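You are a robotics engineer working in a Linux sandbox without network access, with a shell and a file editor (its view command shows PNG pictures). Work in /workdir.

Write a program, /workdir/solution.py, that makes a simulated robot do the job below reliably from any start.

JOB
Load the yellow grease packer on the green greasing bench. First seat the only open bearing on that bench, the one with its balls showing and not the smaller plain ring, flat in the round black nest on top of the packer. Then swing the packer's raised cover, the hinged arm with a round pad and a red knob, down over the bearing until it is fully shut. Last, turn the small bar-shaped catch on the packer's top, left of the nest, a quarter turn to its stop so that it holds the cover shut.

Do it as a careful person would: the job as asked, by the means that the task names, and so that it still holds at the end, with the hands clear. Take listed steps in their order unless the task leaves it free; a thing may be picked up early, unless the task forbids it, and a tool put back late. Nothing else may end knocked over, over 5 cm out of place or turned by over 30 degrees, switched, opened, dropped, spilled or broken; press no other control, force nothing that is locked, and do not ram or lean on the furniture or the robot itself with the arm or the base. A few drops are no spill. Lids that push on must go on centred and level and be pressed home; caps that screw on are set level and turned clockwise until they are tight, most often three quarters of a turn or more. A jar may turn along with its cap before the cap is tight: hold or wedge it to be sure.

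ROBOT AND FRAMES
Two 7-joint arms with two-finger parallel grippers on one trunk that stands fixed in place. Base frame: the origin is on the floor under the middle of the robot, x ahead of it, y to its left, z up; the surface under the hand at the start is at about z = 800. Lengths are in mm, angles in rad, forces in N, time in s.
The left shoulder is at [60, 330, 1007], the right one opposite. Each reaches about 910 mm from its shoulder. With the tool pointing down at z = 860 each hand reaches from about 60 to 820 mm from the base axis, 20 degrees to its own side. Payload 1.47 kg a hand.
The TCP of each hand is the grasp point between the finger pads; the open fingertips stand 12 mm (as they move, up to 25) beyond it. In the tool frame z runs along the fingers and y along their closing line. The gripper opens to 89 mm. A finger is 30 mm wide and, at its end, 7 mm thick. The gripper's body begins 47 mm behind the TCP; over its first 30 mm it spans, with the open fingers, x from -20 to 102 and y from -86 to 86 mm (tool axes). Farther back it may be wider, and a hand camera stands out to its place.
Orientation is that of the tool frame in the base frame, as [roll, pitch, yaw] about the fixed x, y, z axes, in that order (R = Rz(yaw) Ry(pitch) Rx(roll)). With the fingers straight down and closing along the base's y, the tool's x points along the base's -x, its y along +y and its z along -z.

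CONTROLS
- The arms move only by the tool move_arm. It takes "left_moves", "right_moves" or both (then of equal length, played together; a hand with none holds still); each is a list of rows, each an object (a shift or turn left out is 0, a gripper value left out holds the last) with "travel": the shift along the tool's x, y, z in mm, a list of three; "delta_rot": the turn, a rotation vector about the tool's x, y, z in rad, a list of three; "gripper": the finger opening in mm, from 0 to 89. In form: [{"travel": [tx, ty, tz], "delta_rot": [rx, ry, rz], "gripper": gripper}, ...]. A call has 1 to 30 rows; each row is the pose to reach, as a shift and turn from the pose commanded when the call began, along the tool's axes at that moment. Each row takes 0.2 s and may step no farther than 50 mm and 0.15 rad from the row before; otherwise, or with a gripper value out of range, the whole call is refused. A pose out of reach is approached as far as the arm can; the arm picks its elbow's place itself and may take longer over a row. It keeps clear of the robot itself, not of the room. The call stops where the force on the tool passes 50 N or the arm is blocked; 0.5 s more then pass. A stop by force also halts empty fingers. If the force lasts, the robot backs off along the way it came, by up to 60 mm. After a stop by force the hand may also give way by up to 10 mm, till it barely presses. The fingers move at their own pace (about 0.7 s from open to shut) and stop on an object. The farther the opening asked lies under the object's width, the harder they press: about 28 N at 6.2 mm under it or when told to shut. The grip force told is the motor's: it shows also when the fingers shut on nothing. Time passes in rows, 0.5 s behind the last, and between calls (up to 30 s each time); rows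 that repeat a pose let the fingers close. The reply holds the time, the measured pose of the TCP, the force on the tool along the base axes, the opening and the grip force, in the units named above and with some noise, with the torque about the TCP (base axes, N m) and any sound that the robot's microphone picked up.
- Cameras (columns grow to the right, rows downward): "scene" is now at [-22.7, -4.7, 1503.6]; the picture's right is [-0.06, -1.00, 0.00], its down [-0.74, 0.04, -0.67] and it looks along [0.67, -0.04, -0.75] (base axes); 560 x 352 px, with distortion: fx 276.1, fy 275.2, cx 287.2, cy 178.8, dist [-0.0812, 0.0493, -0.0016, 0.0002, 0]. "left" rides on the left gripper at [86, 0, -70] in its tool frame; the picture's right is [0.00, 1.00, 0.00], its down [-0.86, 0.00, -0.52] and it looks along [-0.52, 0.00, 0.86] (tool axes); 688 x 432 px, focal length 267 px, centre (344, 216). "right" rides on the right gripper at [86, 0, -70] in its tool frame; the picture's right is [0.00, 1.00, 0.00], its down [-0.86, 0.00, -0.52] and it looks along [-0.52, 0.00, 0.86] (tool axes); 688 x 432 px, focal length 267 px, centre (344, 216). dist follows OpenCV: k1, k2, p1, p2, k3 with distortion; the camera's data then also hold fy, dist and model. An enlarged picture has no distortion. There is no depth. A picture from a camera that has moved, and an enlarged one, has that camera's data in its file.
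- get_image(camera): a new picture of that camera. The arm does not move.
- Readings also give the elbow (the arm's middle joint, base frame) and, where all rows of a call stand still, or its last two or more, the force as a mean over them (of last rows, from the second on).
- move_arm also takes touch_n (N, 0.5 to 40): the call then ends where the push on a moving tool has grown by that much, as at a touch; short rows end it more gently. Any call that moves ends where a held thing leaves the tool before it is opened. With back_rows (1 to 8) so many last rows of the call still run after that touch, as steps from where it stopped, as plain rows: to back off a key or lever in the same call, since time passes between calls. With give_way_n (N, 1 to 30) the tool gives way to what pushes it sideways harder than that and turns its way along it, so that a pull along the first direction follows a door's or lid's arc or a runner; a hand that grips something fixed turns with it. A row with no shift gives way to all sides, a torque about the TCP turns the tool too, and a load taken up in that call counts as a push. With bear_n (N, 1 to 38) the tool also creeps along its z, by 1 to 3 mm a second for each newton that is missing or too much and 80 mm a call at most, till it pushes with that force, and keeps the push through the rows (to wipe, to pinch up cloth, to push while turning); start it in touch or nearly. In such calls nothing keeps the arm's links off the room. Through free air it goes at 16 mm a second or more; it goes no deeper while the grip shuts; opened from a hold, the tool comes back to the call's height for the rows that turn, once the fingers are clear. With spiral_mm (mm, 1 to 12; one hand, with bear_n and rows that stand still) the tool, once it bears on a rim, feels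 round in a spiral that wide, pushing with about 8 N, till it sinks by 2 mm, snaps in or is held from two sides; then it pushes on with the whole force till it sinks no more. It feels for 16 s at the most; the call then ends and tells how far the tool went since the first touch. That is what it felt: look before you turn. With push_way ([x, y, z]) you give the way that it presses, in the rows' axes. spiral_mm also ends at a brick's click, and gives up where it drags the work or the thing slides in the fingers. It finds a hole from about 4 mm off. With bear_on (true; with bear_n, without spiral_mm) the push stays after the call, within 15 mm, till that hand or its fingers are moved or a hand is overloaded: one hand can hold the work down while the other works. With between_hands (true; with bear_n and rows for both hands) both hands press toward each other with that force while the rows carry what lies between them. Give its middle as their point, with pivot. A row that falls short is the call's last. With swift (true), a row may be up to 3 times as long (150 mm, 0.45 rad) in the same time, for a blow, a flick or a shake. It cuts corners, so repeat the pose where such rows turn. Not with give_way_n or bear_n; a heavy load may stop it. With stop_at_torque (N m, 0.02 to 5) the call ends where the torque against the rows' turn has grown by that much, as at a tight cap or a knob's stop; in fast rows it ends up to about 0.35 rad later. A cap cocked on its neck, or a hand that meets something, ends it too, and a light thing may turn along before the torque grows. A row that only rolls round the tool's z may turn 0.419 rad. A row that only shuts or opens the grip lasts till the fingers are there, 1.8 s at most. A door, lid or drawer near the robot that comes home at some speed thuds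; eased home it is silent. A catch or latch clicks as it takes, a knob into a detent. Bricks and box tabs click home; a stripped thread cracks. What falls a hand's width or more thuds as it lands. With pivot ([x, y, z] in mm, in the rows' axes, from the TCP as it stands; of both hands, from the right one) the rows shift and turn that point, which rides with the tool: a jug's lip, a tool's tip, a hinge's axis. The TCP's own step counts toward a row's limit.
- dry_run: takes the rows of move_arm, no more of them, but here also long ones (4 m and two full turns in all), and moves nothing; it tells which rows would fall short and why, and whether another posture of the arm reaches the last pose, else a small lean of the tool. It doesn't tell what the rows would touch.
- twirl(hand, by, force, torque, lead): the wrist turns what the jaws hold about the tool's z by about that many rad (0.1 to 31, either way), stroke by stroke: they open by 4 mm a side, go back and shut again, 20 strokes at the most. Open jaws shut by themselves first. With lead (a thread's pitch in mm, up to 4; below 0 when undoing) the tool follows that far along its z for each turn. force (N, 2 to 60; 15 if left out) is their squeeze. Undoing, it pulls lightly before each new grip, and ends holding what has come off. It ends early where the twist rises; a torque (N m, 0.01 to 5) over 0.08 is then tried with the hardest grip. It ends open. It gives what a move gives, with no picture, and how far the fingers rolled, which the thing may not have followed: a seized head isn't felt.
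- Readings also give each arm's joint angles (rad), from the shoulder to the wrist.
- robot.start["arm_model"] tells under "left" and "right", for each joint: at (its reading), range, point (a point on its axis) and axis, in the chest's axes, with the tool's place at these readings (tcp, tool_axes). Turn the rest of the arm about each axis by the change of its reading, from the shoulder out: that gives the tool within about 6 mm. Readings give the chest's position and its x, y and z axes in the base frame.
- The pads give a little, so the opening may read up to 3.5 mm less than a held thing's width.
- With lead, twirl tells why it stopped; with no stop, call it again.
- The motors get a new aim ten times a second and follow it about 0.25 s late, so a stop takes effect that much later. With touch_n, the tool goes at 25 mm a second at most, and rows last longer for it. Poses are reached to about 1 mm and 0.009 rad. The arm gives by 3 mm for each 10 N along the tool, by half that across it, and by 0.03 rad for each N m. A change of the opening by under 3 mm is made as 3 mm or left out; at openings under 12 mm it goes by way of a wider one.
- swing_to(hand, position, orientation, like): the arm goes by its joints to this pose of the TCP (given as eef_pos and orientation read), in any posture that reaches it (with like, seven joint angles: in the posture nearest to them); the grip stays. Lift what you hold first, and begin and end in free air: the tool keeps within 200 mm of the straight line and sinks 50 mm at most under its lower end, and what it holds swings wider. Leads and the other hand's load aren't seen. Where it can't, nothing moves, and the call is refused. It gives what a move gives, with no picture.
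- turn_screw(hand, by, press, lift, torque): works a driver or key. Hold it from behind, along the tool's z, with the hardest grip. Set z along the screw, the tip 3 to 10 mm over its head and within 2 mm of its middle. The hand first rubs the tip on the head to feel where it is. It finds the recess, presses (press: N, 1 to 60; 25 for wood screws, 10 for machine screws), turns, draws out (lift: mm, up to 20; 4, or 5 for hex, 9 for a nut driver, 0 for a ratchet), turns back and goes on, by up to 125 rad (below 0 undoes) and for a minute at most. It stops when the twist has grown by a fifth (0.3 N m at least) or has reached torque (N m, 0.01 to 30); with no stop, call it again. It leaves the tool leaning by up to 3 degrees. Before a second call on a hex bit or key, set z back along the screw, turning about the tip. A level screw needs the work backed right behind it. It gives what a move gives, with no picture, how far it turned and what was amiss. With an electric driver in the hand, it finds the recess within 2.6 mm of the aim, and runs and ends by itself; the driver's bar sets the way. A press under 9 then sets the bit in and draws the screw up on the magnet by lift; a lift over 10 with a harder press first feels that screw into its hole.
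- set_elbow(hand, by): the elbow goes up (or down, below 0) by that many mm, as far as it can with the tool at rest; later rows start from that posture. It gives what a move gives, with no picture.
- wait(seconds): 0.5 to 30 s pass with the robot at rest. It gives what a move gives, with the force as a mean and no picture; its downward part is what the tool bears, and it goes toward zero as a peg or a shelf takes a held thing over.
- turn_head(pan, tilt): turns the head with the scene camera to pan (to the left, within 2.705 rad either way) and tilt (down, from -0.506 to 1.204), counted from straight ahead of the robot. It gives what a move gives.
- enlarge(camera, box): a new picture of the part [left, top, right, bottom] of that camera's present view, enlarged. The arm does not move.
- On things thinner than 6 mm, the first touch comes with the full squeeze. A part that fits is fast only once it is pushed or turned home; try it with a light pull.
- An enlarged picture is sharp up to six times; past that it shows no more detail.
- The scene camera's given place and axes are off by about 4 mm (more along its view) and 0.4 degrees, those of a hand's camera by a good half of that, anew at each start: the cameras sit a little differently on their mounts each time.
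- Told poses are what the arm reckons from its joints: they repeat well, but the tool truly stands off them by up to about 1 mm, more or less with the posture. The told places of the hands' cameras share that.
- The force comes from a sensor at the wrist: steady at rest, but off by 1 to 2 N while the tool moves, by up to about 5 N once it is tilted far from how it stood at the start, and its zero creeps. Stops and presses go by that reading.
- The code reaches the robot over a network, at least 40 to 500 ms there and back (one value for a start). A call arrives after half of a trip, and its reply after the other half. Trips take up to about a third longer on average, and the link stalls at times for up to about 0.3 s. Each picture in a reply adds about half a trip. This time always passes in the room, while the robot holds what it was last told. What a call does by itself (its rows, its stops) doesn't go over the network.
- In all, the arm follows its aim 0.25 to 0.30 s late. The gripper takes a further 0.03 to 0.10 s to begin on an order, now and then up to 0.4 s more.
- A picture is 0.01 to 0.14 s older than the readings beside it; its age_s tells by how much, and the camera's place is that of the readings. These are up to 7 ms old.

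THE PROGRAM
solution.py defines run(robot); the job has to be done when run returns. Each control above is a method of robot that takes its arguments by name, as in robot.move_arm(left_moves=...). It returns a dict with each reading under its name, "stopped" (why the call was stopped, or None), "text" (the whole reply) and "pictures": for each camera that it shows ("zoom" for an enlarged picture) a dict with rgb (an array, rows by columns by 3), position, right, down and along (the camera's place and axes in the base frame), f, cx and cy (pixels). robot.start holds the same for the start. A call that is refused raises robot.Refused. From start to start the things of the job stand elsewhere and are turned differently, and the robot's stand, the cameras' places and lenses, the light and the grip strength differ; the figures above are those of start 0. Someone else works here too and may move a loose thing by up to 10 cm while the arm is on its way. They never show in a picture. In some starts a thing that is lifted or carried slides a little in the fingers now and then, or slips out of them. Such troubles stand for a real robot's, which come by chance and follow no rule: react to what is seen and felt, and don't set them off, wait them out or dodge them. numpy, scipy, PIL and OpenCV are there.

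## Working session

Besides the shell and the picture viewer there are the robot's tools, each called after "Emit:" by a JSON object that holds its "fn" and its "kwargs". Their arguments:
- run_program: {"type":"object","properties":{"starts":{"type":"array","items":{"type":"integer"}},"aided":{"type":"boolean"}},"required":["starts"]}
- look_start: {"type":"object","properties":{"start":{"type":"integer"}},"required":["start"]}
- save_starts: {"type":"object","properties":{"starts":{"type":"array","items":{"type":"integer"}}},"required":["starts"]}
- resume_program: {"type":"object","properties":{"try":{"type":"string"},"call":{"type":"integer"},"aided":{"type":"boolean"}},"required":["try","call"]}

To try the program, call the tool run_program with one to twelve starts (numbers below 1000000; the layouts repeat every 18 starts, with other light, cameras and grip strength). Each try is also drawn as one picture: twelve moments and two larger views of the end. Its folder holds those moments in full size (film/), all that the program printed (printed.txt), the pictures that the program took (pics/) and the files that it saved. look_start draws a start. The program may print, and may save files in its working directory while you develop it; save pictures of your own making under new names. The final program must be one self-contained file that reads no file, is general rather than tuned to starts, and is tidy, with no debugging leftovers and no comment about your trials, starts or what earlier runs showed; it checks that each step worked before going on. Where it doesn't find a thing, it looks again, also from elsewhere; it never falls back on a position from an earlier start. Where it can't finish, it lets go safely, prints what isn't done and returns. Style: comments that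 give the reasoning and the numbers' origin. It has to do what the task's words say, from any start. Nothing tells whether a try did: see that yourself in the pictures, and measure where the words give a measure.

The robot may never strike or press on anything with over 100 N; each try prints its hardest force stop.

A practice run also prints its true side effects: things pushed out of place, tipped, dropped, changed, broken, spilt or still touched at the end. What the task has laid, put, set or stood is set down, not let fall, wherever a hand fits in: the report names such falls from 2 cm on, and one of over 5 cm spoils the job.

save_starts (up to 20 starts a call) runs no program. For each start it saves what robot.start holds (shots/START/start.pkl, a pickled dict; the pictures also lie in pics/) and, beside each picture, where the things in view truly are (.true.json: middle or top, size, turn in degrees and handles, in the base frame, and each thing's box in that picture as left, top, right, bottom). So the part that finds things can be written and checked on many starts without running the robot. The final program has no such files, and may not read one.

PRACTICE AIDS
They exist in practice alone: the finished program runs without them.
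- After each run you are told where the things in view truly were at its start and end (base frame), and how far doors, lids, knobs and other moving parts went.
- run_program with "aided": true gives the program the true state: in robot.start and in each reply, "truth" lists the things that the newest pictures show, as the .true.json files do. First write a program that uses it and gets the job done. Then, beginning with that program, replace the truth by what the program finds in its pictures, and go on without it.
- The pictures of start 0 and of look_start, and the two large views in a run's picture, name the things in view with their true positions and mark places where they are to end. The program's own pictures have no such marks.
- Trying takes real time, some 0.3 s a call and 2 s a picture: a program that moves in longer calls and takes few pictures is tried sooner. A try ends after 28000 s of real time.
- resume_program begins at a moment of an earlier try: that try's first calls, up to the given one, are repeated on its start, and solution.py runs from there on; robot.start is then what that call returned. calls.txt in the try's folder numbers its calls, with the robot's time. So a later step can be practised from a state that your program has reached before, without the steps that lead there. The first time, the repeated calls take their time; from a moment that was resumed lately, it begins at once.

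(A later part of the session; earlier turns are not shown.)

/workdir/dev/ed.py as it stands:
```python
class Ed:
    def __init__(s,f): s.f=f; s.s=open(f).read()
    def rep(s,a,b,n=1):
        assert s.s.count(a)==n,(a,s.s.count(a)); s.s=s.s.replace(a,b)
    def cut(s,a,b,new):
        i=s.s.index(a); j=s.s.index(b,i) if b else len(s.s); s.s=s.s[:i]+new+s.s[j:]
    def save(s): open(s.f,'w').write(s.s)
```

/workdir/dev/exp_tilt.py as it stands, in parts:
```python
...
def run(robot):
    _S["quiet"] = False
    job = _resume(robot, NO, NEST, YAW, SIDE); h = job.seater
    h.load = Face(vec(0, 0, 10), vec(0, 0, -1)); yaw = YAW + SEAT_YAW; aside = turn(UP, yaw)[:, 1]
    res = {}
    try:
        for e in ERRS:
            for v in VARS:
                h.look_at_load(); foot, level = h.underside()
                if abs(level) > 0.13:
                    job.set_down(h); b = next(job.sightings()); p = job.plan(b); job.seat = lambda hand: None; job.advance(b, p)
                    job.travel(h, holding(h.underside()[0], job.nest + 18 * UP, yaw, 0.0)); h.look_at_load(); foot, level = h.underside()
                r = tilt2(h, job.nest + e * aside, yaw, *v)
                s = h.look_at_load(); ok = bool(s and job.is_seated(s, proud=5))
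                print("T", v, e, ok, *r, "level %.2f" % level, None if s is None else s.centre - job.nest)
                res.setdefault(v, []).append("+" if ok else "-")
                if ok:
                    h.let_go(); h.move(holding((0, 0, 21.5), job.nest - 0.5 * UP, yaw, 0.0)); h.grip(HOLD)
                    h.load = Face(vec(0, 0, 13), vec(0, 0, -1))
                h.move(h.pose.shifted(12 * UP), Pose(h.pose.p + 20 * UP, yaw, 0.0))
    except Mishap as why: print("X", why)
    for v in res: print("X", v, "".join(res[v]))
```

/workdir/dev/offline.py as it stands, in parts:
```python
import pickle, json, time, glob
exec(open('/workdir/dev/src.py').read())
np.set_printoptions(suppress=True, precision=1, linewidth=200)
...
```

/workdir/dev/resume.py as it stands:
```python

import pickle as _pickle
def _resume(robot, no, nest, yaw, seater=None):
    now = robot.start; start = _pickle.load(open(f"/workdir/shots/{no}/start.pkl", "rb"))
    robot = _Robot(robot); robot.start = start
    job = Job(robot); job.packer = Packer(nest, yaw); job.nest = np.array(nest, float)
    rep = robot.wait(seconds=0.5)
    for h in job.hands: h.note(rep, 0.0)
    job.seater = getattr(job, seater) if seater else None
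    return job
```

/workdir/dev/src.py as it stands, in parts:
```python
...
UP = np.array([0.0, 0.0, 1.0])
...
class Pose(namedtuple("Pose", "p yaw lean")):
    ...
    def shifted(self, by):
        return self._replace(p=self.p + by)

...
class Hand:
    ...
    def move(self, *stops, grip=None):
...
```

Emit:
{"fn": "resume_program", "kwargs": {"try": "028_start83", "call": 35}}

```text
start 83: the program ran to its end; ended at 315 s after 202 calls; force stops 0; side effects: dry bearing is still touched; picture: runs/030_start83/film.png
truly, at the start (base frame, mm): open bearing middle [446.0, 18.0, 808.0], turned 82.0 degrees; grease packer nest top [615.0, 25.0, 868.0], turned -90.0 degrees; grease packer clamp middle [741.0, 25.0, 1009.0], turned to 95.0 degrees (shut 0.0, open 95.0); grease packer catch middle [571.0, 78.0, 922.0], turned to 90.0 degrees (shut 0.0, open 90.0); grease pump lever middle [640.0, -150.0, 1024.0], turned to -0.0 degrees (shut 0.0, open 50.0); shrink freezer power switch middle [510.0, 290.0, 1000.0], turned to 90.0 degrees (shut 0.0, open 90.0); steel ball middle [670.0, -350.0, 1028.0], turned 90.0 degrees; steel ball middle [670.0, -350.0, 1014.0], turned 90.0 degrees; grease rag middle [360.0, -248.0, 801.0], its own corners [[270.0, -182.0, 801.0], [271.0, -183.0, 803.0], [466.0, -222.0, 802.0], [466.0, -219.0, 801.0]], 53% lying open; steel ball middle [670.0, -350.0, 1000.0], turned 90.0 degrees; inner ring middle [446.0, 18.0, 808.0], turned to 0.0 degrees (shut 0.0, open 360.0); steel ball middle [670.0, -350.0, 986.0], turned 90.0 degrees; steel ball middle [670.0, -350.0, 972.0], turned 90.0 degrees
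truly, at the end (base frame, mm): open bearing middle [615.0, 23.0, 891.0], turned 76.0 degrees; grease packer nest top [615.0, 25.0, 868.0], turned -90.0 degrees; grease packer clamp middle [741.0, 25.0, 1009.0], turned to 95.0 degrees (shut 0.0, open 95.0); grease packer catch middle [571.0, 78.0, 922.0], turned to 89.1 degrees (shut 0.0, open 90.0); inner ring middle [615.0, 23.0, 891.0], turned to -0.0 degrees (shut 0.0, open 360.0); grease cartridge middle [751.0, -100.0, 895.0], turned -90.0 degrees; grease pump lever middle [640.0, -150.0, 1024.0], turned to -0.0 degrees (shut 0.0, open 50.0); shrink freezer power switch middle [510.0, 290.0, 1000.0], turned to 90.0 degrees (shut 0.0, open 90.0); shrink freezer door middle [527.0, 510.0, 990.0], turned to 0.0 degrees (shut 0.0, open 115.0); inner ring middle [325.0, 190.0, 808.0], turned 78.0 degrees; ball dispenser plunger middle [629.0, -350.0, 918.0], slid to -0.0 (shut 0.0, open 23.0); steel ball cup middle [688.0, -342.0, 834.0], turned 90.0 degrees; grease rag middle [360.0, -248.0, 801.0], its own corners [[270.0, -182.0, 801.0], [271.0, -183.0, 803.0], [466.0, -222.0, 802.0], [466.0, -219.0, 801.0]], 53% lying open
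truly, parts that move: grease packer clamp turns from 0 (shut) to 95 (open) degrees: 95 at the start, 95 to 95 on the way, 95 at the end; grease packer catch turns from 0 (shut) to 90 (open) degrees: 90 at the start, 89.1 to 90 on the way, 89.1 at the end; grease pump lever turns from 0 (shut) to 50 (open) degrees: -0 at the start, -0 to -0 on the way, -0 at the end; shrink freezer power switch turns from 0 (shut) to 90 (open) degrees: 90 at the start, 90 to 90 on the way, 90 at the end; inner ring turns from 0 (shut) to 360 (open) degrees: 0 at the start, 0 to 0 on the way, 0 at the end; inner ring turns from 0 (shut) to 360 (open) degrees: -0 at the start, -0 to -0 on the way, -0 at the end; shrink freezer door turns from 0 (shut) to 115 (open) degrees: 0 at the start, 0 to 0 on the way, 0 at the end; ball dispenser plunger slides from 0 (shut) to 23 (open) mm: -0 at the start, -0 to -0 on the way, -0 at the end
X the right arm fell short of its goal
X (0.16, 1.8, 3, 0.6) ++++-
X (0.16, -1.0, 3, 0.6) ++++-
X (0.24, 1.5, 3, 0.6) +++-
X (0.24, -1.0, 3, 0.6) +-+-
```

```bash
cd /workdir && grep "^T" $(ls -d runs/*_start83 | tail -1)/log.txt | cut -c1-150 | sort -s -t')' -k1,1
```

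```text
T (0.16, -1.0, 3, 0.6) 0 True -T- [ 3.  -0.5 -0.5] [ 0.3 -0.  -0.2] [ 1.9  0.4 -1.9] level -0.02 [0.1 0.2 7.8]
T (0.16, -1.0, 3, 0.6) 0.6 True TT- [ 3.3 -0.2  0.4] [-0.  -0.2  0.7] [ 0.7 -3.5 -0.9] level -0.03 [0.1 0.2 7.8]
T (0.16, -1.0, 3, 0.6) -0.6 True -T- [ 3.3 -0.3 -1.3] [ 1.   0.3 -1. ] [ 2.4  3.4 -1. ] level -0.01 [ 0.9 -0.8  7.4]
T (0.16, -1.0, 3, 0.6) 1.2 True -T- [ 3.1 -0.8 -0.2] [ 0.5 -1.5 -1.3] [ 0.2 -3.8 -1.2] level -0.02 [0.7 0.4 7.7]
T (0.16, -1.0, 3, 0.6) -1.2 False -T- [ 3.2 -1.  -0.8] [ 1.7 -0.  -0.8] [0.2 1.  5.1] level -0.00 [ 1.4  0.1 13.1]
T (0.16, 1.8, 3, 0.6) 0 True -T- [ 2.5 -1.1  1.9] [-0.3 -0.1  2. ] [ 3.2  0.2 -1.2] level -0.02 [-0.1 -0.   7.7]
T (0.16, 1.8, 3, 0.6) 0.6 True -T- [2.4 0.2 2. ] [-0.7 -0.   2.2] [ 1.5 -3.2 -0.2] level -0.01 [-0.1  0.2  7.6]
T (0.16, 1.8, 3, 0.6) -0.6 True -T- [ 3.4 -0.6  1.9] [-0.1  0.3  1.8] [ 2.2  0.7 -0.9] level -0.02 [-0.2  0.1  7.6]
T (0.16, 1.8, 3, 0.6) 1.2 True -T- [ 2.8 -0.3  1.7] [-0.5 -0.9  1.9] [ 0.6 -3.3 -1.1] level -0.02 [0.2 0.4 7.5]
T (0.16, 1.8, 3, 0.6) -1.2 False -T- [ 3.3 -1.2  1.9] [ 0.4 -0.1  2.3] [ 0.6 -0.8  3.4] level -0.01 [-0.5 -1.2 14.4]
T (0.24, -1.0, 3, 0.6) 0 True -T- [ 2.5 -0.7 -1.4] [ 1.5 -1.2 -0.8] [-0.1  0.1 -1.7] level -0.02 [1.8 0.1 7.2]
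T (0.24, -1.0, 3, 0.6) 0.6 False -TT [ 3.2 -0.8 -0.1] [ 1.5 -0.1 -0.2] [-0.2 -0.9 -0.9] level -0.02 [ 0.7  1.  15.4]
T (0.24, -1.0, 3, 0.6) -0.6 True -T- [ 2.5 -0.9 -0.8] [ 2.3 -0.9 -0.7] [-0.9  2.1 -0.6] level -0.02 [ 2.  -0.9  7.4]
T (0.24, -1.0, 3, 0.6) 1.2 False TTT [ 2.8 -0.5 -0. ] [ 2.3 -1.3 -0. ] [ 0.  -0.7 -1.3] level -0.02 [ 2.3  0.9 15.2]
T (0.24, 1.5, 3, 0.6) 0 True -T- [ 2.3 -0.4  2. ] [ 1.7 -0.8  1.9] [-0.1 -0.8 -0.8] level -0.02 [ 1.2 -0.1  7.7]
T (0.24, 1.5, 3, 0.6) 0.6 True -T- [ 3.  -0.4  1.2] [-0.1 -0.5  0.9] [ 3.1 -0.3 -1.1] level -0.07 [0.1 0.3 7.5]
T (0.24, 1.5, 3, 0.6) -0.6 True -T- [ 2.3 -0.7  2.1] [ 0.9 -0.4  2. ] [ 1.7  2.6 -0.9] level -0.02 [ 1.2 -0.7  7.5]
T (0.24, 1.5, 3, 0.6) 1.2 False -TT [ 3.  -0.6  1.6] [ 2.2 -0.9  1.5] [-0.4 -1.1 -1. ] level -0.02 [ 2.6  1.1 15.3]
```

```bash
cd /workdir && tail -22 runs/030_start83/log.txt | cut -c1-330
```

```text
   #188 t294.7 r n5 [612.1  24.2 910.3] [0.15, 2.93] F [-0.3 -0.2 -1.7] w 62.0 j3,7 0.052 -2.244 {'touch_n': 2.5}  
   #189 t297.6 r n12 [609.1  25.3 910.7] [0.15, 2.93] F [ 0.8  0.3 -0.9] w 62.0 j3,7 0.054 -2.239 {'touch_n': 3} stopped in row 11 (right hand): the force on the tool changed by as much as was asked; the commanded pose now lies on the row's li 
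   #190 t299.8 r n8 [612.6  23.9 908. ] [-0.02, 2.92] F [ 0.6 -0.8  3.4] w 62.0 j3,7 0.101 -2.328 {'touch_n': 8}  
   #191 t301.7 r n6 [613.   24.4 905.6] [-0.01, 2.92] F [ 1.4 -0.2 -1.8] w 62.0 j3,7 0.101 -2.323 {'touch_n': 7} stopped in row 6 (right hand): the force on the tool changed by as much as was asked; the commanded pose now lies on the row's lin 
V #192 bearing [613.4  23.9 893.2] n [0.021, 0.036] [0.91] d120 err None tilt None
T (0.16, 1.8, 3, 0.6) -1.2 False -T- [ 3.3 -1.2  1.9] [ 0.4 -0.1  2.3] [ 0.6 -0.8  3.4] level -0.01 [-0.5 -1.2 14.4]
   #193 t303.2 r n3 [613.4  23.9 926.8] [-0.0, 2.93] F [ 0.4 -0.1 -2.1] w 62.0 j3,7 0.106 -2.33   
V #194 bearing [613.7  23.6 914.3] n [0.01, 0.029] [0.87] d120 err None tilt None
   #195 t304.4 r n2 [611.7  25.3 915.7] [0.16, 2.92] F [-0.4 -0.3 -2. ] w 62.0 j3,7 0.065 -2.232   
   #196 t305.3 r n1 [611.8  25.6 915.9] [0.16, 2.92] F [-0.4 -0.3 -2.3] w 62.0 j3,7 0.065 -2.234   
   #197 t307.3 r n7 [612.1  24.7 906.1] [0.16, 2.93] F [-0.5 -0.3 -1.8] w 62.0 j3,7 0.065 -2.236 {'touch_n': 2.5}  
   #198 t309.3 r n12 [610.6  25.7 906.1] [0.16, 2.93] F [ 0.2  0.5 -2.2] w 62.0 j3,7 0.066 -2.234 {'touch_n': 3} stopped in row 7 (right hand): the force on the tool changed by as much as was asked; the commanded pose now lies on the row's lin 
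   #199 t311.5 r n8 [614.8  24.5 905.6] [0.0, 2.92] F [0.2 1.  5.1] w 62.0 j3,7 0.112 -2.316 {'touch_n': 8}  
   #200 t313.3 r n6 [615.2  25.  902.8] [0.0, 2.92] F [-0.8  1.1 11.5] w 62.4 j3,7 0.112 -2.313 {'touch_n': 7}  
V #201 bearing [615.3  25.2 891.9] n [-0.016, 0.094] [0.91] d119 err None tilt None
T (0.16, -1.0, 3, 0.6) -1.2 False -T- [ 3.2 -1.  -0.8] [ 1.7 -0.  -0.8] [0.2 1.  5.1] level -0.00 [ 1.4  0.1 13.1]
   #202 t314.9 r n3 [614.7  22.9 911.7] [-0.0, 2.93] F [ 0.  -0.1 -2.1] w 62.4 j3,7 0.119 -2.327   
X the right arm fell short of its goal
X (0.16, 1.8, 3, 0.6) ++++-
X (0.16, -1.0, 3, 0.6) ++++-
X (0.24, 1.5, 3, 0.6) +++-
X (0.24, -1.0, 3, 0.6) +-+-
```

```bash
cd /workdir && for s in 026_start54 026_start58; do grep -E "^N measure|^> tilt_in" runs/$s/log.txt; done; cat > /tmp/cfg.py <<'EOF'
ERRS = (0, 0.6, -0.6, 0, 1.0, -1.0, 0, 0.3, -0.3)
VARS = ((0.16, 1.8, 3, 0.6), (0.16, 0.6, 3, 0.6), (0.13, 0.4, 3, 0.6))
EOF
python3 - <<'EOF'
import sys; sys.path.insert(0,'/workdir/dev')
from ed import Ed
e=Ed('/workdir/dev/exp_tilt.py')
e.rep("h.move(h.pose.shifted(12 * UP), Pose(h.pose.p + 20 * UP, yaw, 0.0))","with suppress(Mishap): h.move(h.pose.shifted(12 * UP), Pose(h.pose.p + 20 * UP, yaw, 0.0))")
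e.save()
EOF
```

```text
N measure_nest [616.1 -26.8 871.5] yaw 0.04 [0.82, 1.0] err None
> tilt_in #23 t35
N measure_nest [663.8 -25.5 876.5] yaw 0.23 [0.86, 1.0] err None
> tilt_in #23 t32
```

```bash
cd /workdir && (cat dev/src.py dev/wrap.py dev/resume.py dev/exp_tilt.py /tmp/cfg.py; echo 'NO, NEST, YAW, SIDE = 0, (616.1, -26.8, 871.5), 0.0007, "left"') > solution.py
```

```text
(no output)
```

Emit:
{"fn": "resume_program", "kwargs": {"try": "026_start54", "call": 22}}

```text
start 54: the program crashed; ended at 220 s after 121 calls; force stops 0; side effects: dry bearing is still touched; picture: runs/031_start54/film.png
truly, at the start (base frame, mm): open bearing middle [270.0, -2.0, 808.0], turned 67.0 degrees; grease packer nest top [615.0, -25.0, 868.0], turned -90.0 degrees; grease packer clamp middle [741.0, -25.0, 1009.0], turned to 95.0 degrees (shut 0.0, open 95.0); grease packer catch middle [571.0, 28.0, 922.0], turned to 90.0 degrees (shut 0.0, open 90.0); shrink freezer power switch middle [510.0, 240.0, 1000.0], turned to 90.0 degrees (shut 0.0, open 90.0); shrink freezer door middle [528.0, 460.0, 990.0], turned to 0.0 degrees (shut 0.0, open 115.0); grease pump lever middle [640.0, -200.0, 1024.0], turned to -0.0 degrees (shut 0.0, open 50.0)
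truly, at the end (base frame, mm): open bearing middle [614.0, -26.0, 876.0], turned 59.0 degrees; grease packer nest top [615.0, -25.0, 868.0], turned -90.0 degrees; grease packer clamp middle [741.0, -25.0, 1009.0], turned to 95.0 degrees (shut 0.0, open 95.0); grease packer catch middle [571.0, 28.0, 922.0], turned to 90.0 degrees (shut 0.0, open 90.0); inner ring middle [614.0, -26.0, 876.0], turned to -1.0 degrees (shut 0.0, open 360.0); grease cartridge middle [751.0, -150.0, 895.0], turned -90.0 degrees; grease pump lever middle [640.0, -200.0, 1024.0], turned to -0.0 degrees (shut 0.0, open 50.0); inner ring middle [370.0, 0.0, 808.0], turned 78.0 degrees; shrink freezer power switch middle [510.0, 240.0, 1000.0], turned to 90.0 degrees (shut 0.0, open 90.0); ball dispenser plunger middle [629.0, -400.0, 918.0], slid to -0.0 (shut 0.0, open 23.0); steel ball cup middle [688.0, -392.0, 834.0], turned 90.0 degrees; steel ball middle [670.0, -400.0, 931.0], turned 90.0 degrees; steel ball middle [670.0, -400.0, 945.0], turned 90.0 degrees; steel ball middle [670.0, -400.0, 959.0], turned 90.0 degrees; grease rag middle [360.0, -298.0, 801.0], its own corners [[270.0, -232.0, 801.0], [271.0, -233.0, 803.0], [466.0, -272.0, 802.0], [466.0, -269.0, 801.0]], 53% lying open; steel ball middle [670.0, -400.0, 972.0], turned 90.0 degrees
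truly, parts that move: grease packer clamp turns from 0 (shut) to 95 (open) degrees: 95 at the start, 95 to 95 on the way, 95 at the end; grease packer catch turns from 0 (shut) to 90 (open) degrees: 90 at the start, 90 to 90 on the way, 90 at the end; shrink freezer power switch turns from 0 (shut) to 90 (open) degrees: 90 at the start, 90 to 90 on the way, 90 at the end; shrink freezer door turns from 0 (shut) to 115 (open) degrees: 0 at the start, 0 to 0 on the way, 0 at the end; grease pump lever turns from 0 (shut) to 50 (open) degrees: -0 at the start, -0 to -0 on the way, -0 at the end; ball dispenser plunger slides from 0 (shut) to 23 (open) mm: -0 at the start, -0 to -0 on the way, -0 at the end; inner ring turns from 0 (shut) to 360 (open) degrees: -0 at the start, -0 to -0 on the way, -0 at the end; inner ring turns from 0 (shut) to 360 (open) degrees: -1.3 at the start, -1.3 to -1.3 on the way, -1.3 at the end
Traceback (most recent call last):
  File "solution.py", line 993, in run
    h.look_at_load(); foot, level = h.underside()
    ~~~~~~~~~~~~~~^^
  File "solution.py", line 481, in look_at_load
    expected = Face(self.to_base(self.load.centre), self.axes @ self.load.normal)
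                                 ^^^^^^^^^^^^^^^^
AttributeError: 'NoneType' object has no attribute 'centre'
```

```bash
cd /workdir && grep "^T" $(ls -d runs/*_start54 | tail -1)/log.txt | cut -c1-150 | sort -s -t')' -k1,1;  (cat dev/src.py dev/wrap.py dev/resume.py dev/exp_tilt.py /tmp/cfg.py; echo 'NO, NEST, YAW, SIDE = 4, (663.8, -25.5, 876.5), 0.004, "right"') > solution.py
```

```text
T (0.13, 0.4, 3, 0.6) 0 True -T- [ 3.2 -0.7  0.5] [ 1.5 -0.2  0.2] [ 2.4 -0.3 -2.2] level -0.01 [ 0.9 -0.3  7.8]
T (0.13, 0.4, 3, 0.6) 0.6 True -T- [ 2.3 -0.6  0.4] [ 1.3 -0.3  0.2] [ 1.3 -0.2 -1.7] level -0.01 [2.3 0.  7.2]
T (0.13, 0.4, 3, 0.6) -0.6 True -T- [ 3.5 -0.5  0.5] [ 1.9  0.  -0.1] [ 1.3  0.1 -1.4] level -0.01 [ 0.7 -1.   8. ]
T (0.16, 0.6, 3, 0.6) 0 True -T- [ 3.6 -0.6  1.3] [ 1.9 -0.4  2.1] [ 0.6 -0.6 -1.3] level -0.01 [ 1.9 -0.2  7.9]
T (0.16, 0.6, 3, 0.6) 0.6 True -T- [ 3.5 -0.5  0.7] [ 1.2 -0.5  0.8] [-1.5  0.4  0.9] level -0.01 [2.  0.3 7.8]
T (0.16, 0.6, 3, 0.6) -0.6 True -T- [ 2.8 -1.9  1.3] [ 1.8 -1.   2.3] [ 0.8  0.4 -1.3] level -0.01 [ 1.4 -1.1  7.6]
T (0.16, 1.8, 3, 0.6) 0 True -T- [ 2.8 -0.5  0.9] [ 2.2 -0.1  0.4] [ 0.7  0.  -1.7] level -0.01 [0.8 0.6 8. ]
T (0.16, 1.8, 3, 0.6) 0.6 True -T- [ 3.1 -0.4  2. ] [ 1.6 -0.2  1.4] [ 0.8 -0.8 -1.6] level -0.01 [1.8 1.  7.7]
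T (0.16, 1.8, 3, 0.6) -0.6 True -T- [ 3.7 -0.9  1.7] [ 1.4 -0.3  1.7] [ 1.3 -0.4 -2. ] level -0.01 [1.1 0.2 8. ]
T (0.16, 1.8, 3, 0.6) 0 True -T- [ 3.8 -0.5  1.7] [ 1.1 -0.3  1.9] [ 1.2 -0.6 -1.6] level -0.01 [1.8 0.3 8. ]
```

Emit:
{"fn": "resume_program", "kwargs": {"try": "026_start58", "call": 22}}

```text
start 58: the program ran to its end; ended at 498 s after 326 calls; force stops 0; side effects: dry bearing is still touched; picture: runs/032_start58/film.png
truly, at the start (base frame, mm): open bearing middle [375.0, -160.0, 808.0], turned 163.0 degrees; grease packer nest top [665.0, -25.0, 868.0], turned -90.0 degrees; grease packer clamp middle [791.0, -25.0, 1009.0], turned to 95.0 degrees (shut 0.0, open 95.0); grease packer catch middle [621.0, 28.0, 922.0], turned to 90.0 degrees (shut 0.0, open 90.0); grease pump lever middle [690.0, -200.0, 1024.0], turned to -0.0 degrees (shut 0.0, open 50.0); shrink freezer power switch middle [560.0, 240.0, 1000.0], turned to 90.0 degrees (shut 0.0, open 90.0); inner ring middle [375.0, -160.0, 808.0], turned to 0.0 degrees (shut 0.0, open 360.0)
truly, at the end (base frame, mm): open bearing middle [664.0, -25.0, 896.0], turned 168.0 degrees; grease packer nest top [665.0, -25.0, 868.0], turned -90.0 degrees; grease packer clamp middle [791.0, -25.0, 1009.0], turned to 95.0 degrees (shut 0.0, open 95.0); grease packer catch middle [621.0, 28.0, 922.0], turned to 87.6 degrees (shut 0.0, open 90.0); inner ring middle [664.0, -25.0, 896.0], turned to -0.4 degrees (shut 0.0, open 360.0); grease cartridge middle [801.0, -150.0, 895.0], turned -90.0 degrees; grease pump lever middle [690.0, -200.0, 1024.0], turned to -0.0 degrees (shut 0.0, open 50.0); inner ring middle [420.0, 100.0, 808.0], turned 78.0 degrees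; shrink freezer power switch middle [560.0, 240.0, 1000.0], turned to 90.0 degrees (shut 0.0, open 90.0); shrink freezer door middle [577.0, 460.0, 990.0], turned to 0.0 degrees (shut 0.0, open 115.0); ball dispenser plunger middle [679.0, -400.0, 918.0], slid to -0.0 (shut 0.0, open 23.0); steel ball cup middle [738.0, -392.0, 834.0], turned 90.0 degrees; steel ball middle [720.0, -400.0, 986.0], turned 90.0 degrees; steel ball middle [720.0, -400.0, 1000.0], turned 90.0 degrees; grease rag middle [410.0, -298.0, 801.0], its own corners [[320.0, -232.0, 801.0], [321.0, -233.0, 803.0], [516.0, -272.0, 802.0], [516.0, -269.0, 801.0]], 53% lying open; steel ball middle [720.0, -400.0, 1014.0], turned 90.0 degrees
truly, parts that move: grease packer clamp turns from 0 (shut) to 95 (open) degrees: 95 at the start, 95 to 95 on the way, 95 at the end; grease packer catch turns from 0 (shut) to 90 (open) degrees: 90 at the start, 87.6 to 90 on the way, 87.6 at the end; grease pump lever turns from 0 (shut) to 50 (open) degrees: -0 at the start, -0 to -0 on the way, -0 at the end; shrink freezer power switch turns from 0 (shut) to 90 (open) degrees: 90 at the start, 90 to 90 on the way, 90 at the end; inner ring turns from 0 (shut) to 360 (open) degrees: 0 at the start, 0 to 0 on the way, 0 at the end; shrink freezer door turns from 0 (shut) to 115 (open) degrees: 0 at the start, 0 to 0 on the way, 0 at the end; inner ring turns from 0 (shut) to 360 (open) degrees: 0 at the start, 0 to 0 on the way, -0 at the end; ball dispenser plunger slides from 0 (shut) to 23 (open) mm: -0 at the start, -0 to -0 on the way, -0 at the end
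X (0.16, 1.8, 3, 0.6) ++-++-++-
X (0.16, 0.6, 3, 0.6) +++++-++-
X (0.13, 0.4, 3, 0.6) ++-++++++
```

```bash
cd /workdir && grep "^T" runs/032_start58/log.txt | cut -c1-150 | sort -s -t')' -k1,1 | sed 's/, 3, 0.6//; s/level //'
```

```text
T (0.13, 0.4) 0 True -T- [ 2.7 -0.3 -0. ] [ 1.3 -0.5 -0.1] [ 1.7  0.1 -2.1] -0.02 [ 0.6 -0.7  7.4]
T (0.13, 0.4) 0.6 True -T- [ 2.6 -0.2  0.9] [ 0.8 -0.7  1.1] [ 1.1 -1.5 -1.6] -0.01 [1.9 0.9 7.1]
T (0.13, 0.4) -0.6 False -T- [ 3.3 -1.5  0.5] [ 1.1 -1.   0.4] [ 0.3 -0.1  2.2] -0.02 [ 2.7 -1.  10.4]
T (0.13, 0.4) 0 True -T- [ 3.5 -0.6 -0. ] [ 0.9 -0.4  0.2] [ 2.4 -0.2 -1.7] -0.01 [0.9 0.  7.5]
T (0.13, 0.4) 1.0 True -T- [ 2.9 -0.6  0.3] [ 1.1 -0.7  1. ] [ 1.9 -1.  -2. ] -0.01 [1.8 0.8 7.1]
T (0.13, 0.4) -1.0 True -T- [ 2.8 -0.4  0.6] [ 1.8 -0.6  0.3] [ 1.   0.1 -2.5] 0.12 [ 1.4 -0.1  9.5]
T (0.13, 0.4) 0 True -T- [ 2.5 -0.6  0.8] [ 0.5 -0.5  1. ] [ 3.2 -0.3 -2.8] -0.01 [ 0.6 -0.6  7.4]
T (0.13, 0.4) 0.3 True -T- [ 3.2 -1.1  0.8] [ 1.  -0.3  1.6] [ 2.  -0.4 -2.9] -0.02 [1.5 0.5 6.9]
T (0.13, 0.4) -0.3 True -T- [ 3.3 -0.6 -0. ] [ 1.5 -0.7  0.6] [ 1.7 -0.3 -1.8] 0.11 [ 1.4 -0.4  9. ]
T (0.16, 0.6) 0 True -T- [ 2.7 -0.3  0.2] [0.7 0.4 1. ] [ 1.4  0.2 -1.7] -0.05 [0.2 0.4 8.2]
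T (0.16, 0.6) 0.6 True -T- [ 3.4 -0.1  0.7] [ 1.5 -0.3  0.4] [ 2.5 -1.6 -1.4] -0.01 [1.8 0.9 6.6]
T (0.16, 0.6) -0.6 True -T- [ 2.8 -0.6  0. ] [ 1.2 -0.4  0.5] [ 2.  -0.1 -1.8] -0.01 [ 1.7 -0.3  6.7]
T (0.16, 0.6) 0 True -T- [ 2.4 -0.1  0.2] [ 1.1 -0.4  0.2] [ 2.1 -1.  -2.2] -0.01 [1.2 0.2 7.2]
T (0.16, 0.6) 1.0 True -T- [ 3.2 -0.4  0. ] [ 0.7 -0.7  0.9] [ 3.5 -0.1 -2. ] -0.02 [1.  0.3 7.1]
T (0.16, 0.6) -1.0 False TT- [ 3.1 -1.1  8.5] [ 3.  -1.1  8.5] [ 0.   0.  -2.4] 0.12 [ 2.8  0.1 15.3]
T (0.16, 0.6) 0 True -T- [ 3.  -0.8  0.4] [ 1.4 -0.8  0.1] [ 1.2  0.2 -2.9] -0.02 [ 0.9 -0.2  7.1]
T (0.16, 0.6) 0.3 True -T- [ 3.2 -0.6  0.5] [ 1.1 -0.5  0.9] [ 1.  -0.6 -1.7] -0.01 [1.1 0.2 6.8]
T (0.16, 0.6) -0.3 False TT- [ 3.1 -0.7  9.6] [ 2.9 -0.9  9.7] [-0.3 -0.1 -2.1] 0.12 [ 2.9  0.1 15.2]
T (0.16, 1.8) 0 True -T- [ 3.4 -1.2  1.5] [0.7 0.2 1.6] [ 2.1  0.2 -1.7] -0.01 [ 0.8 -0.2  7.4]
T (0.16, 1.8) 0.6 True -T- [ 3.5 -0.8  1.6] [ 1.3 -1.2  1.9] [ 3.4  0.3 -1.7] -0.02 [0.7 0.4 6.7]
T (0.16, 1.8) -0.6 False -TT [ 3.3 -0.4  1.3] [ 2.4 -0.3  1.7] [0.2 0.1 0.4] -0.02 [ 0.1 -3.  15.1]
T (0.16, 1.8) 0 True TT- [ 3.1 -0.   9. ] [ 3.3 -0.1  9.1] [-0.5 -0.1 -2.4] 0.10 [2.8 0.7 8.3]
T (0.16, 1.8) 1.0 True -T- [2.8 0.  2.3] [ 1.6 -0.3  2.7] [ 2.4 -2.6 -1.9] -0.02 [2.1 0.7 6.8]
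T (0.16, 1.8) -1.0 False -T- [ 2.4 -0.3  1.5] [ 1.3 -0.3  1.6] [2.4 1.  1.1] -0.01 [ 2.9 -1.  10.8]
T (0.16, 1.8) 0 True -T- [ 3.1 -0.   1.3] [ 1.2 -0.6  1.7] [ 2.3 -0.5 -2.2] -0.01 [1.1 0.2 6.7]
T (0.16, 1.8) 0.3 True -T- [ 3.2 -0.3  1.6] [ 0.9 -0.1  1.6] [ 0.7 -1.8 -2. ] -0.02 [1.  0.2 7.2]
T (0.16, 1.8) -0.3 False -T- [ 2.9 -0.6  2.2] [ 1.1 -0.7  2.5] [-0.3 -1.1  2. ] -0.02 [ 2.  -0.6 11.3]
```

```bash
cd /workdir && wc -l dev/src.py && sed -n 1,330p dev/src.py
```

```text
892 dev/src.py
from collections import namedtuple
from contextlib import suppress
from itertools import product

import cv2
import numpy as np
from scipy.optimize import least_squares
from scipy.spatial.transform import Rotation

UP = np.array([0.0, 0.0, 1.0])
BENCH = 800.0

BEARING_R, BEARING_H = 31.0, 16.0
BEARING_EDGES = ((15.6, -0.6), (19.8, 0.6), (26.6, -0.6), (30.4, 0.6))
RING_R = 21.0

NEST_R, NEST_FLOOR, NEST_RIM = 43.0, 68.0, 76.0
HINGE = np.array([113.0, 0.0, 98.0])
RAISED = np.radians(95)
KNOB, KNOB_END, ARM_END = (183, 28), (183, 46), (178, 2)
CATCH = (-35.0, 53.0, 152.0)
FIXTURES = {
    "plate": (-86, 186, -176, 106, 0, 5),
    "body": (-64, 161, -84, 81, 0, 60),
    "nest": (-43, 43, -43, 43, 0, 76),
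    "catch post": (-42, -28, 46, 60, 60, 110),
    "catch bar": (-83, -24, 46, 60, 110, 118),
    "catch wing": (-52, -18, 48, 58, 118, 144),
    "cover": (105, 182, -32, 32, 60, 296),
    "pipe": (45, 85, -90, -38, 0, 125),
    "pump": (10, 95, -160, -88, 0, 142),
    "cartridge": (105, 170, -158, -92, 0, 175),
    "lever": (-15, 65, -192, -158, 0, 345),
    "freezer": (-90, 280, 223, 680, 0, 365),
    "freezer front foot": (-32, -5, 193, 225, 0, 30),
    "freezer back foot": (200, 230, 193, 225, 0, 30),
    "freezer switch": (-120, -88, 243, 287, 178, 222),
    "freezer handle": (-143, -88, 333, 357, 115, 268),
    "dispenser": (-20, 130, -450, -300, 0, 290),
    "balance": (-110, 280, -800, -500, 0, 340),
}
SHUT_COVER = (-83, 125, -32, 32, 60, 144)
LANE_Y = 150.0
AISLE_X = -270.0

OPEN, HOLD = 76.0, 50.0
SEAT_YAW = -0.22
WIDE, AMPLE, TIGHT = 35.0, 15.0, 5.0
GIVE = 0.15

Face = namedtuple("Face", "centre normal")
Plan = namedtuple("Plan", "kind hand opening stops")


class Mishap(Exception):
    pass


def vec(*values):
    return np.array(values, float)


def unit(v):
    return v / np.linalg.norm(v)


def turn(axis, angle):
    x, y, z = axis
    k = np.array([[0, -z, y], [z, 0, -x], [-y, x, 0]])
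    return np.eye(3) + np.sin(angle) * k + (1 - np.cos(angle)) * k @ k


def slope(face):
    return np.hypot(*face.normal[:2])


def settled(face, doubt):
    if face.centre[2] < BENCH + BEARING_H + doubt and slope(face) < 0.12:
        return Face(vec(*face.centre[:2], BENCH + BEARING_H), UP)
    return face


def beneath(face):
    return ("plate",) if face.centre[2] < BENCH + 40 else ("plate", "body", "nest")


# ---------------------------------------------------------------- Seeing

class Picture:
    def __init__(self, data):
        self.rgb = np.asarray(data["rgb"], np.float32)
        self.eye = np.array(data["position"], float)
        self.axes = np.array([data["right"], data["down"], data["along"]], float)
        self.focal = vec(data["f"], data.get("fy", data["f"]))
        self.middle = vec(data["cx"], data["cy"])
        self.dist = data.get("dist", (0, 0, 0, 0, 0))

    def pixel(self, points):
        seen = (points - self.eye) @ self.axes.T
        x, y = np.moveaxis(seen[..., :2] / np.maximum(seen[..., 2:], 1.0), -1, 0).clip(-3, 3)
        k1, k2, p1, p2, k3 = self.dist
        r2 = x * x + y * y
        gain = 1 + r2 * (k1 + r2 * (k2 + r2 * k3))
        bent = np.stack([x * gain + 2 * p1 * x * y + p2 * (r2 + 2 * x * x),
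                         y * gain + 2 * p2 * x * y + p1 * (r2 + 2 * y * y)], -1)
        return self.middle + self.focal * bent

    def scale(self, point):
        return self.focal[0] / max((point - self.eye) @ self.axes[2], 50)

    def box(self, point, half):
        size = vec(*self.rgb.shape[1::-1])
        reach = size / 2 * np.clip(2 * half * self.scale(point) / size[1], 1 / 6, 0.9)
        middle = np.clip(self.pixel(point), reach, size - reach)
        return np.r_[middle - reach, middle + reach].round().astype(int).tolist()

    def colours(self, points, blur=0.0):
        sigma = blur * self.scale(points.reshape(-1, 3).mean(0))
        rgb = cv2.GaussianBlur(self.rgb, (0, 0), sigma) if sigma > 0.4 else self.rgb
        at = (self.pixel(points) - 0.5).astype(np.float32).reshape(-1, points.shape[-2], 2)
        found = cv2.remap(rgb, at, None, cv2.INTER_LINEAR, borderValue=(np.nan,) * 3)
        return found.reshape(points.shape)


def basis(normal):
    first = unit(np.cross((0, 1, 0), normal))
    return first, np.cross(normal, first)


def grid(centre, half_x, half_y, pitch, normal=UP):
    first, second = basis(normal)
    a, b = (np.arange(-(half // pitch), half // pitch + 1) * pitch for half in (half_x, half_y))
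    return centre + a[:, None, None] * first + b[None, :, None] * second


def band(low, high, pitch):
    a = np.arange(-(high // pitch) - 1, high // pitch + 2) * pitch
    place = a[:, None] + 1j * a[None, :]
    weight = np.clip(np.minimum(np.abs(place) - low, high - np.abs(place)) / pitch + 0.5, 0, 1)
    return (weight / weight.sum()).astype(np.float32), np.angle(place).astype(np.float32)


def summed(image, kernel):
    return cv2.filter2D(image.astype(np.float32), -1, kernel, borderType=cv2.BORDER_CONSTANT)


def peak(score, points):
    at = np.unravel_index(np.argmax(score), score.shape)
    return score[at], points[at]


def ring_scores(picture, points):
    pitch = np.linalg.norm(points[0, 1] - points[0, 0])
    view = np.sqrt(picture.colours(points, 0.4 * pitch))
    across, along = np.gradient(view, axis=(0, 1))
    strength = (across ** 2 + along ** 2).sum(2) + 0.15
    cosine = np.nan_to_num((across ** 2 - along ** 2).sum(2) / strength)
    sine = np.nan_to_num(2 * (across * along).sum(2) / strength)
    scores = []
    for (low, _), (high, _) in (BEARING_EDGES[:2], BEARING_EDGES[2:]):
        weight, angle = band(low - 1.5 * pitch, high + 1.5 * pitch, pitch)
        scores.append(summed(cosine, weight * np.cos(2 * angle)) + summed(sine, weight * np.sin(2 * angle)))
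    return scores


def any_edge(colours):
    return np.linalg.norm(np.gradient(np.sqrt(colours), axis=-2), axis=-1)


def yellowness(colours):
    red, green, blue = np.moveaxis(colours, -1, 0)
    return (np.minimum(red, 1.3 * green) - blue) / (red + blue + 30)


def into_yellow(colours):
    return np.gradient(yellowness(colours), axis=-1)


def fit_circles(picture, face, edges, reaches, strength, level=False):
    angles = np.linspace(0, 2 * np.pi, 90, endpoint=False)
    radii, chamfers = np.array(edges, float).T[..., None]
    blur = max(0.25, 0.6 / picture.scale(face.centre))
    for reach in reaches:
        first, second = basis(face.normal)
        outward = np.outer(np.cos(angles), first) + np.outer(np.sin(angles), second)
        sight = picture.eye - face.centre - radii[..., None] * outward
        facing = np.sign(chamfers) * (sight * outward).sum(2) / np.maximum(sight @ face.normal, 1)
        spread = chamfers * np.clip(1 + facing, 0, 3) / 2
        steps = np.linspace(-reach, reach, 41)
        points = face.centre + ((radii + spread)[..., None] + steps)[..., None] * outward[:, None]
        edge = np.nan_to_num(strength(picture.colours(points, blur)))
        best, height = edge.argmax(2), edge.max(2)
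        found = np.nonzero((best > 0) & (best < 40) & (height > 0.25 * np.median(height)))
        if len(found[0]) < best.size / 3:
            return face, 0.0
        rays = points[(*found, best[found])] - picture.eye
        wanted, doubt = (radii + spread)[found], 0.25 + np.abs(spread[found])

        def moved(change):
            tilt = 0 if level else (change[3] * first + change[4] * second) / BEARING_R
            return Face(face.centre + change[:3], unit(face.normal + tilt))

        def misses(change):
            centre, normal = moved(change)
            hits = picture.eye + rays * ((centre - picture.eye) @ normal / (rays @ normal))[:, None]
            return (np.linalg.norm(hits - centre, axis=1) - wanted) / doubt

        result = least_squares(misses, np.zeros(3 if level else 5), loss="cauchy", f_scale=0.8 * reach, max_nfev=30)
        face = moved(result.x)
    return face, np.sum(np.abs(result.fun) < 1.6) / best.size


def find_bearing(picture, around):
    def spot(centre, normal):
        points = grid(centre, BEARING_R + 22, BEARING_R + 22, 1.2, normal)
        score, place = peak(np.minimum(*ring_scores(picture, points)), points)
        return score, Face(place, normal)

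    def fit(start):
        return fit_circles(picture, start, BEARING_EDGES, (2.2, 2.2, 1.6, 1.6), any_edge)

    _, start = spot(*around)
    face, share = fit(start)
    if share < 0.78:
        sight = unit(start.centre - picture.eye)
        normals = [UP] + [turn(turn(UP, way)[0], tilt) @ UP for tilt in (0.2, 0.4) for way in np.arange(8) * np.pi / 4]
        spots = [spot(start.centre + depth * sight, normal) for depth in (-7, 0, 7) for normal in normals]
        for _, start in sorted(spots, key=lambda spot: -spot[0])[:8]:
            face, share = max((face, share), fit(start), key=lambda fit: fit[1])
            if share >= 0.78:
                break
    return face if share > 0.64 else None


def spot_nest(picture, around, half_x, half_y, pitch):
    points = grid(vec(around[0], around[1], BENCH + NEST_RIM - 4), half_x, half_y, pitch)
    view = np.nan_to_num(picture.colours(points, 0.3 * pitch))
    yellow = yellowness(view) > 0.25
    if not yellow.any():
        return None
    black = ~yellow & (view.max(2) < 0.6 * np.median(view[yellow].max(1)))
    score, place = peak(summed(yellow, band(NEST_R + 7, NEST_R + 23, pitch)[0])
                        * summed(black, band(-9, NEST_R - 1, pitch)[0]), points)
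    return place + 4 * UP if score > 0.45 else None


def plate_heading(picture, nest, around, spread):
    foot = vec(nest[0], nest[1], BENCH + 2)
    depths, places = np.arange(-100, -70, 0.5), np.linspace(-165, 95, 66)
    headings, scores = around + np.linspace(-spread, spread, 61), []
    for heading in headings:
        ahead, left, _ = turn(UP, heading).T
        colours = picture.colours(foot + depths[:, None, None] * ahead + places[:, None] * left)
        green = np.nan_to_num(colours[..., 1] - colours[..., 0]).clip(0, None).mean(1)
        scores.append((green[:-5] - green[5:]).max())
    return headings[np.argmax(scores)]


def is_red(picture, point):
    facing = unit(picture.eye - point)
    red, green, blue = np.moveaxis(picture.colours(grid(point, 14, 14, 2, facing)), -1, 0)
    return np.mean(red > 1.8 * np.maximum(green, blue) + 5) > 0.1


# ---------------------------------------------------------------- Moving

class Pose(namedtuple("Pose", "p yaw lean")):
    @property
    def axes(self):
        return turn(UP, self.yaw) @ turn((0, 1, 0), -self.lean) @ np.diag([-1.0, 1.0, -1.0])

    def shifted(self, by):
        return self._replace(p=self.p + by)

    def backed(self, by):
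        return self.shifted(-by * self.axes[:, 2])

    def at_height(self, z):
        return self.shifted((z - self.p[2]) * UP)

    def carry(self, balls):
        return np.c_[self.p + balls[:, :3] @ self.axes.T, balls[:, 3]]


def holding(point, at, yaw, lean):
    pose = Pose(at, yaw, lean)
    return pose.shifted(-pose.axes @ point)


def between(a, b, step):
    count = max(np.linalg.norm(b.p - a.p) / step, np.hypot(b.yaw - a.yaw, b.lean - a.lean) / 0.12, 1)
    shares = np.linspace(0, 1, int(np.ceil(count)) + 1)[1:]
    return [Pose(*(u + s * (v - u) for u, v in zip(a, b))) for s in shares]


def tip_length(opening):
    return np.interp(opening, [0, 22, 40, 58, 68, 76, 89], [25, 25.3, 24.5, 22, 19.6, 17.1, 12.6])


def hand_balls(opening):
    tip, half = tip_length(opening), opening / 2
    balls = [(91, 0, -79, 21), (68, 0, -97, 10), (50, 0, -110, 10)]
    balls += [(-46, 0, z, 21) for z in (-90, -106)]
    balls += [(0, 0, z, 42) for z in (-165, -195, -220)] + [(0, -48, -165, 12)]
    for s in (-1, 1):
        balls += [(x, s * (half + 3.5), tip - 3.5, 3.5) for x in (-11.5, 0, 11.5)]
        balls += [(x, s * (half + 7), tip - d, 7) for x in (-9, 9) for d in (16, 27, 38)]
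        balls += [(0, s * (half + y), tip - d, 10) for y, d in ((13, 49), (24, 62), (35, 75))]
        balls += [(0, s * y, -67, 20) for y in (12, 36)] + [(x, s * 36, -95, 18) for x in (-16, 16)]
        balls += [(0, s * 18, z, 39) for z in (-108, -135)]
    return np.array(balls, float)


def bearing_balls(face):
    first, second = basis(face.normal)
    radius = BEARING_H / 2
    middle = face.centre - radius * face.normal
    return np.array([(*(middle + (BEARING_R - radius) * (np.cos(a) * first + np.sin(a) * second)), radius)
                     for a in np.arange(12) * np.pi / 6])


class Packer:
    def __init__(self, nest, yaw):
        self.boxes = dict(FIXTURES)
        self.stand(nest, yaw)

    def stand(self, nest, yaw):
        self.origin, self.yaw, self.axes = vec(nest[0], nest[1], BENCH), yaw, turn(UP, yaw)

    def place(self, *local):
```

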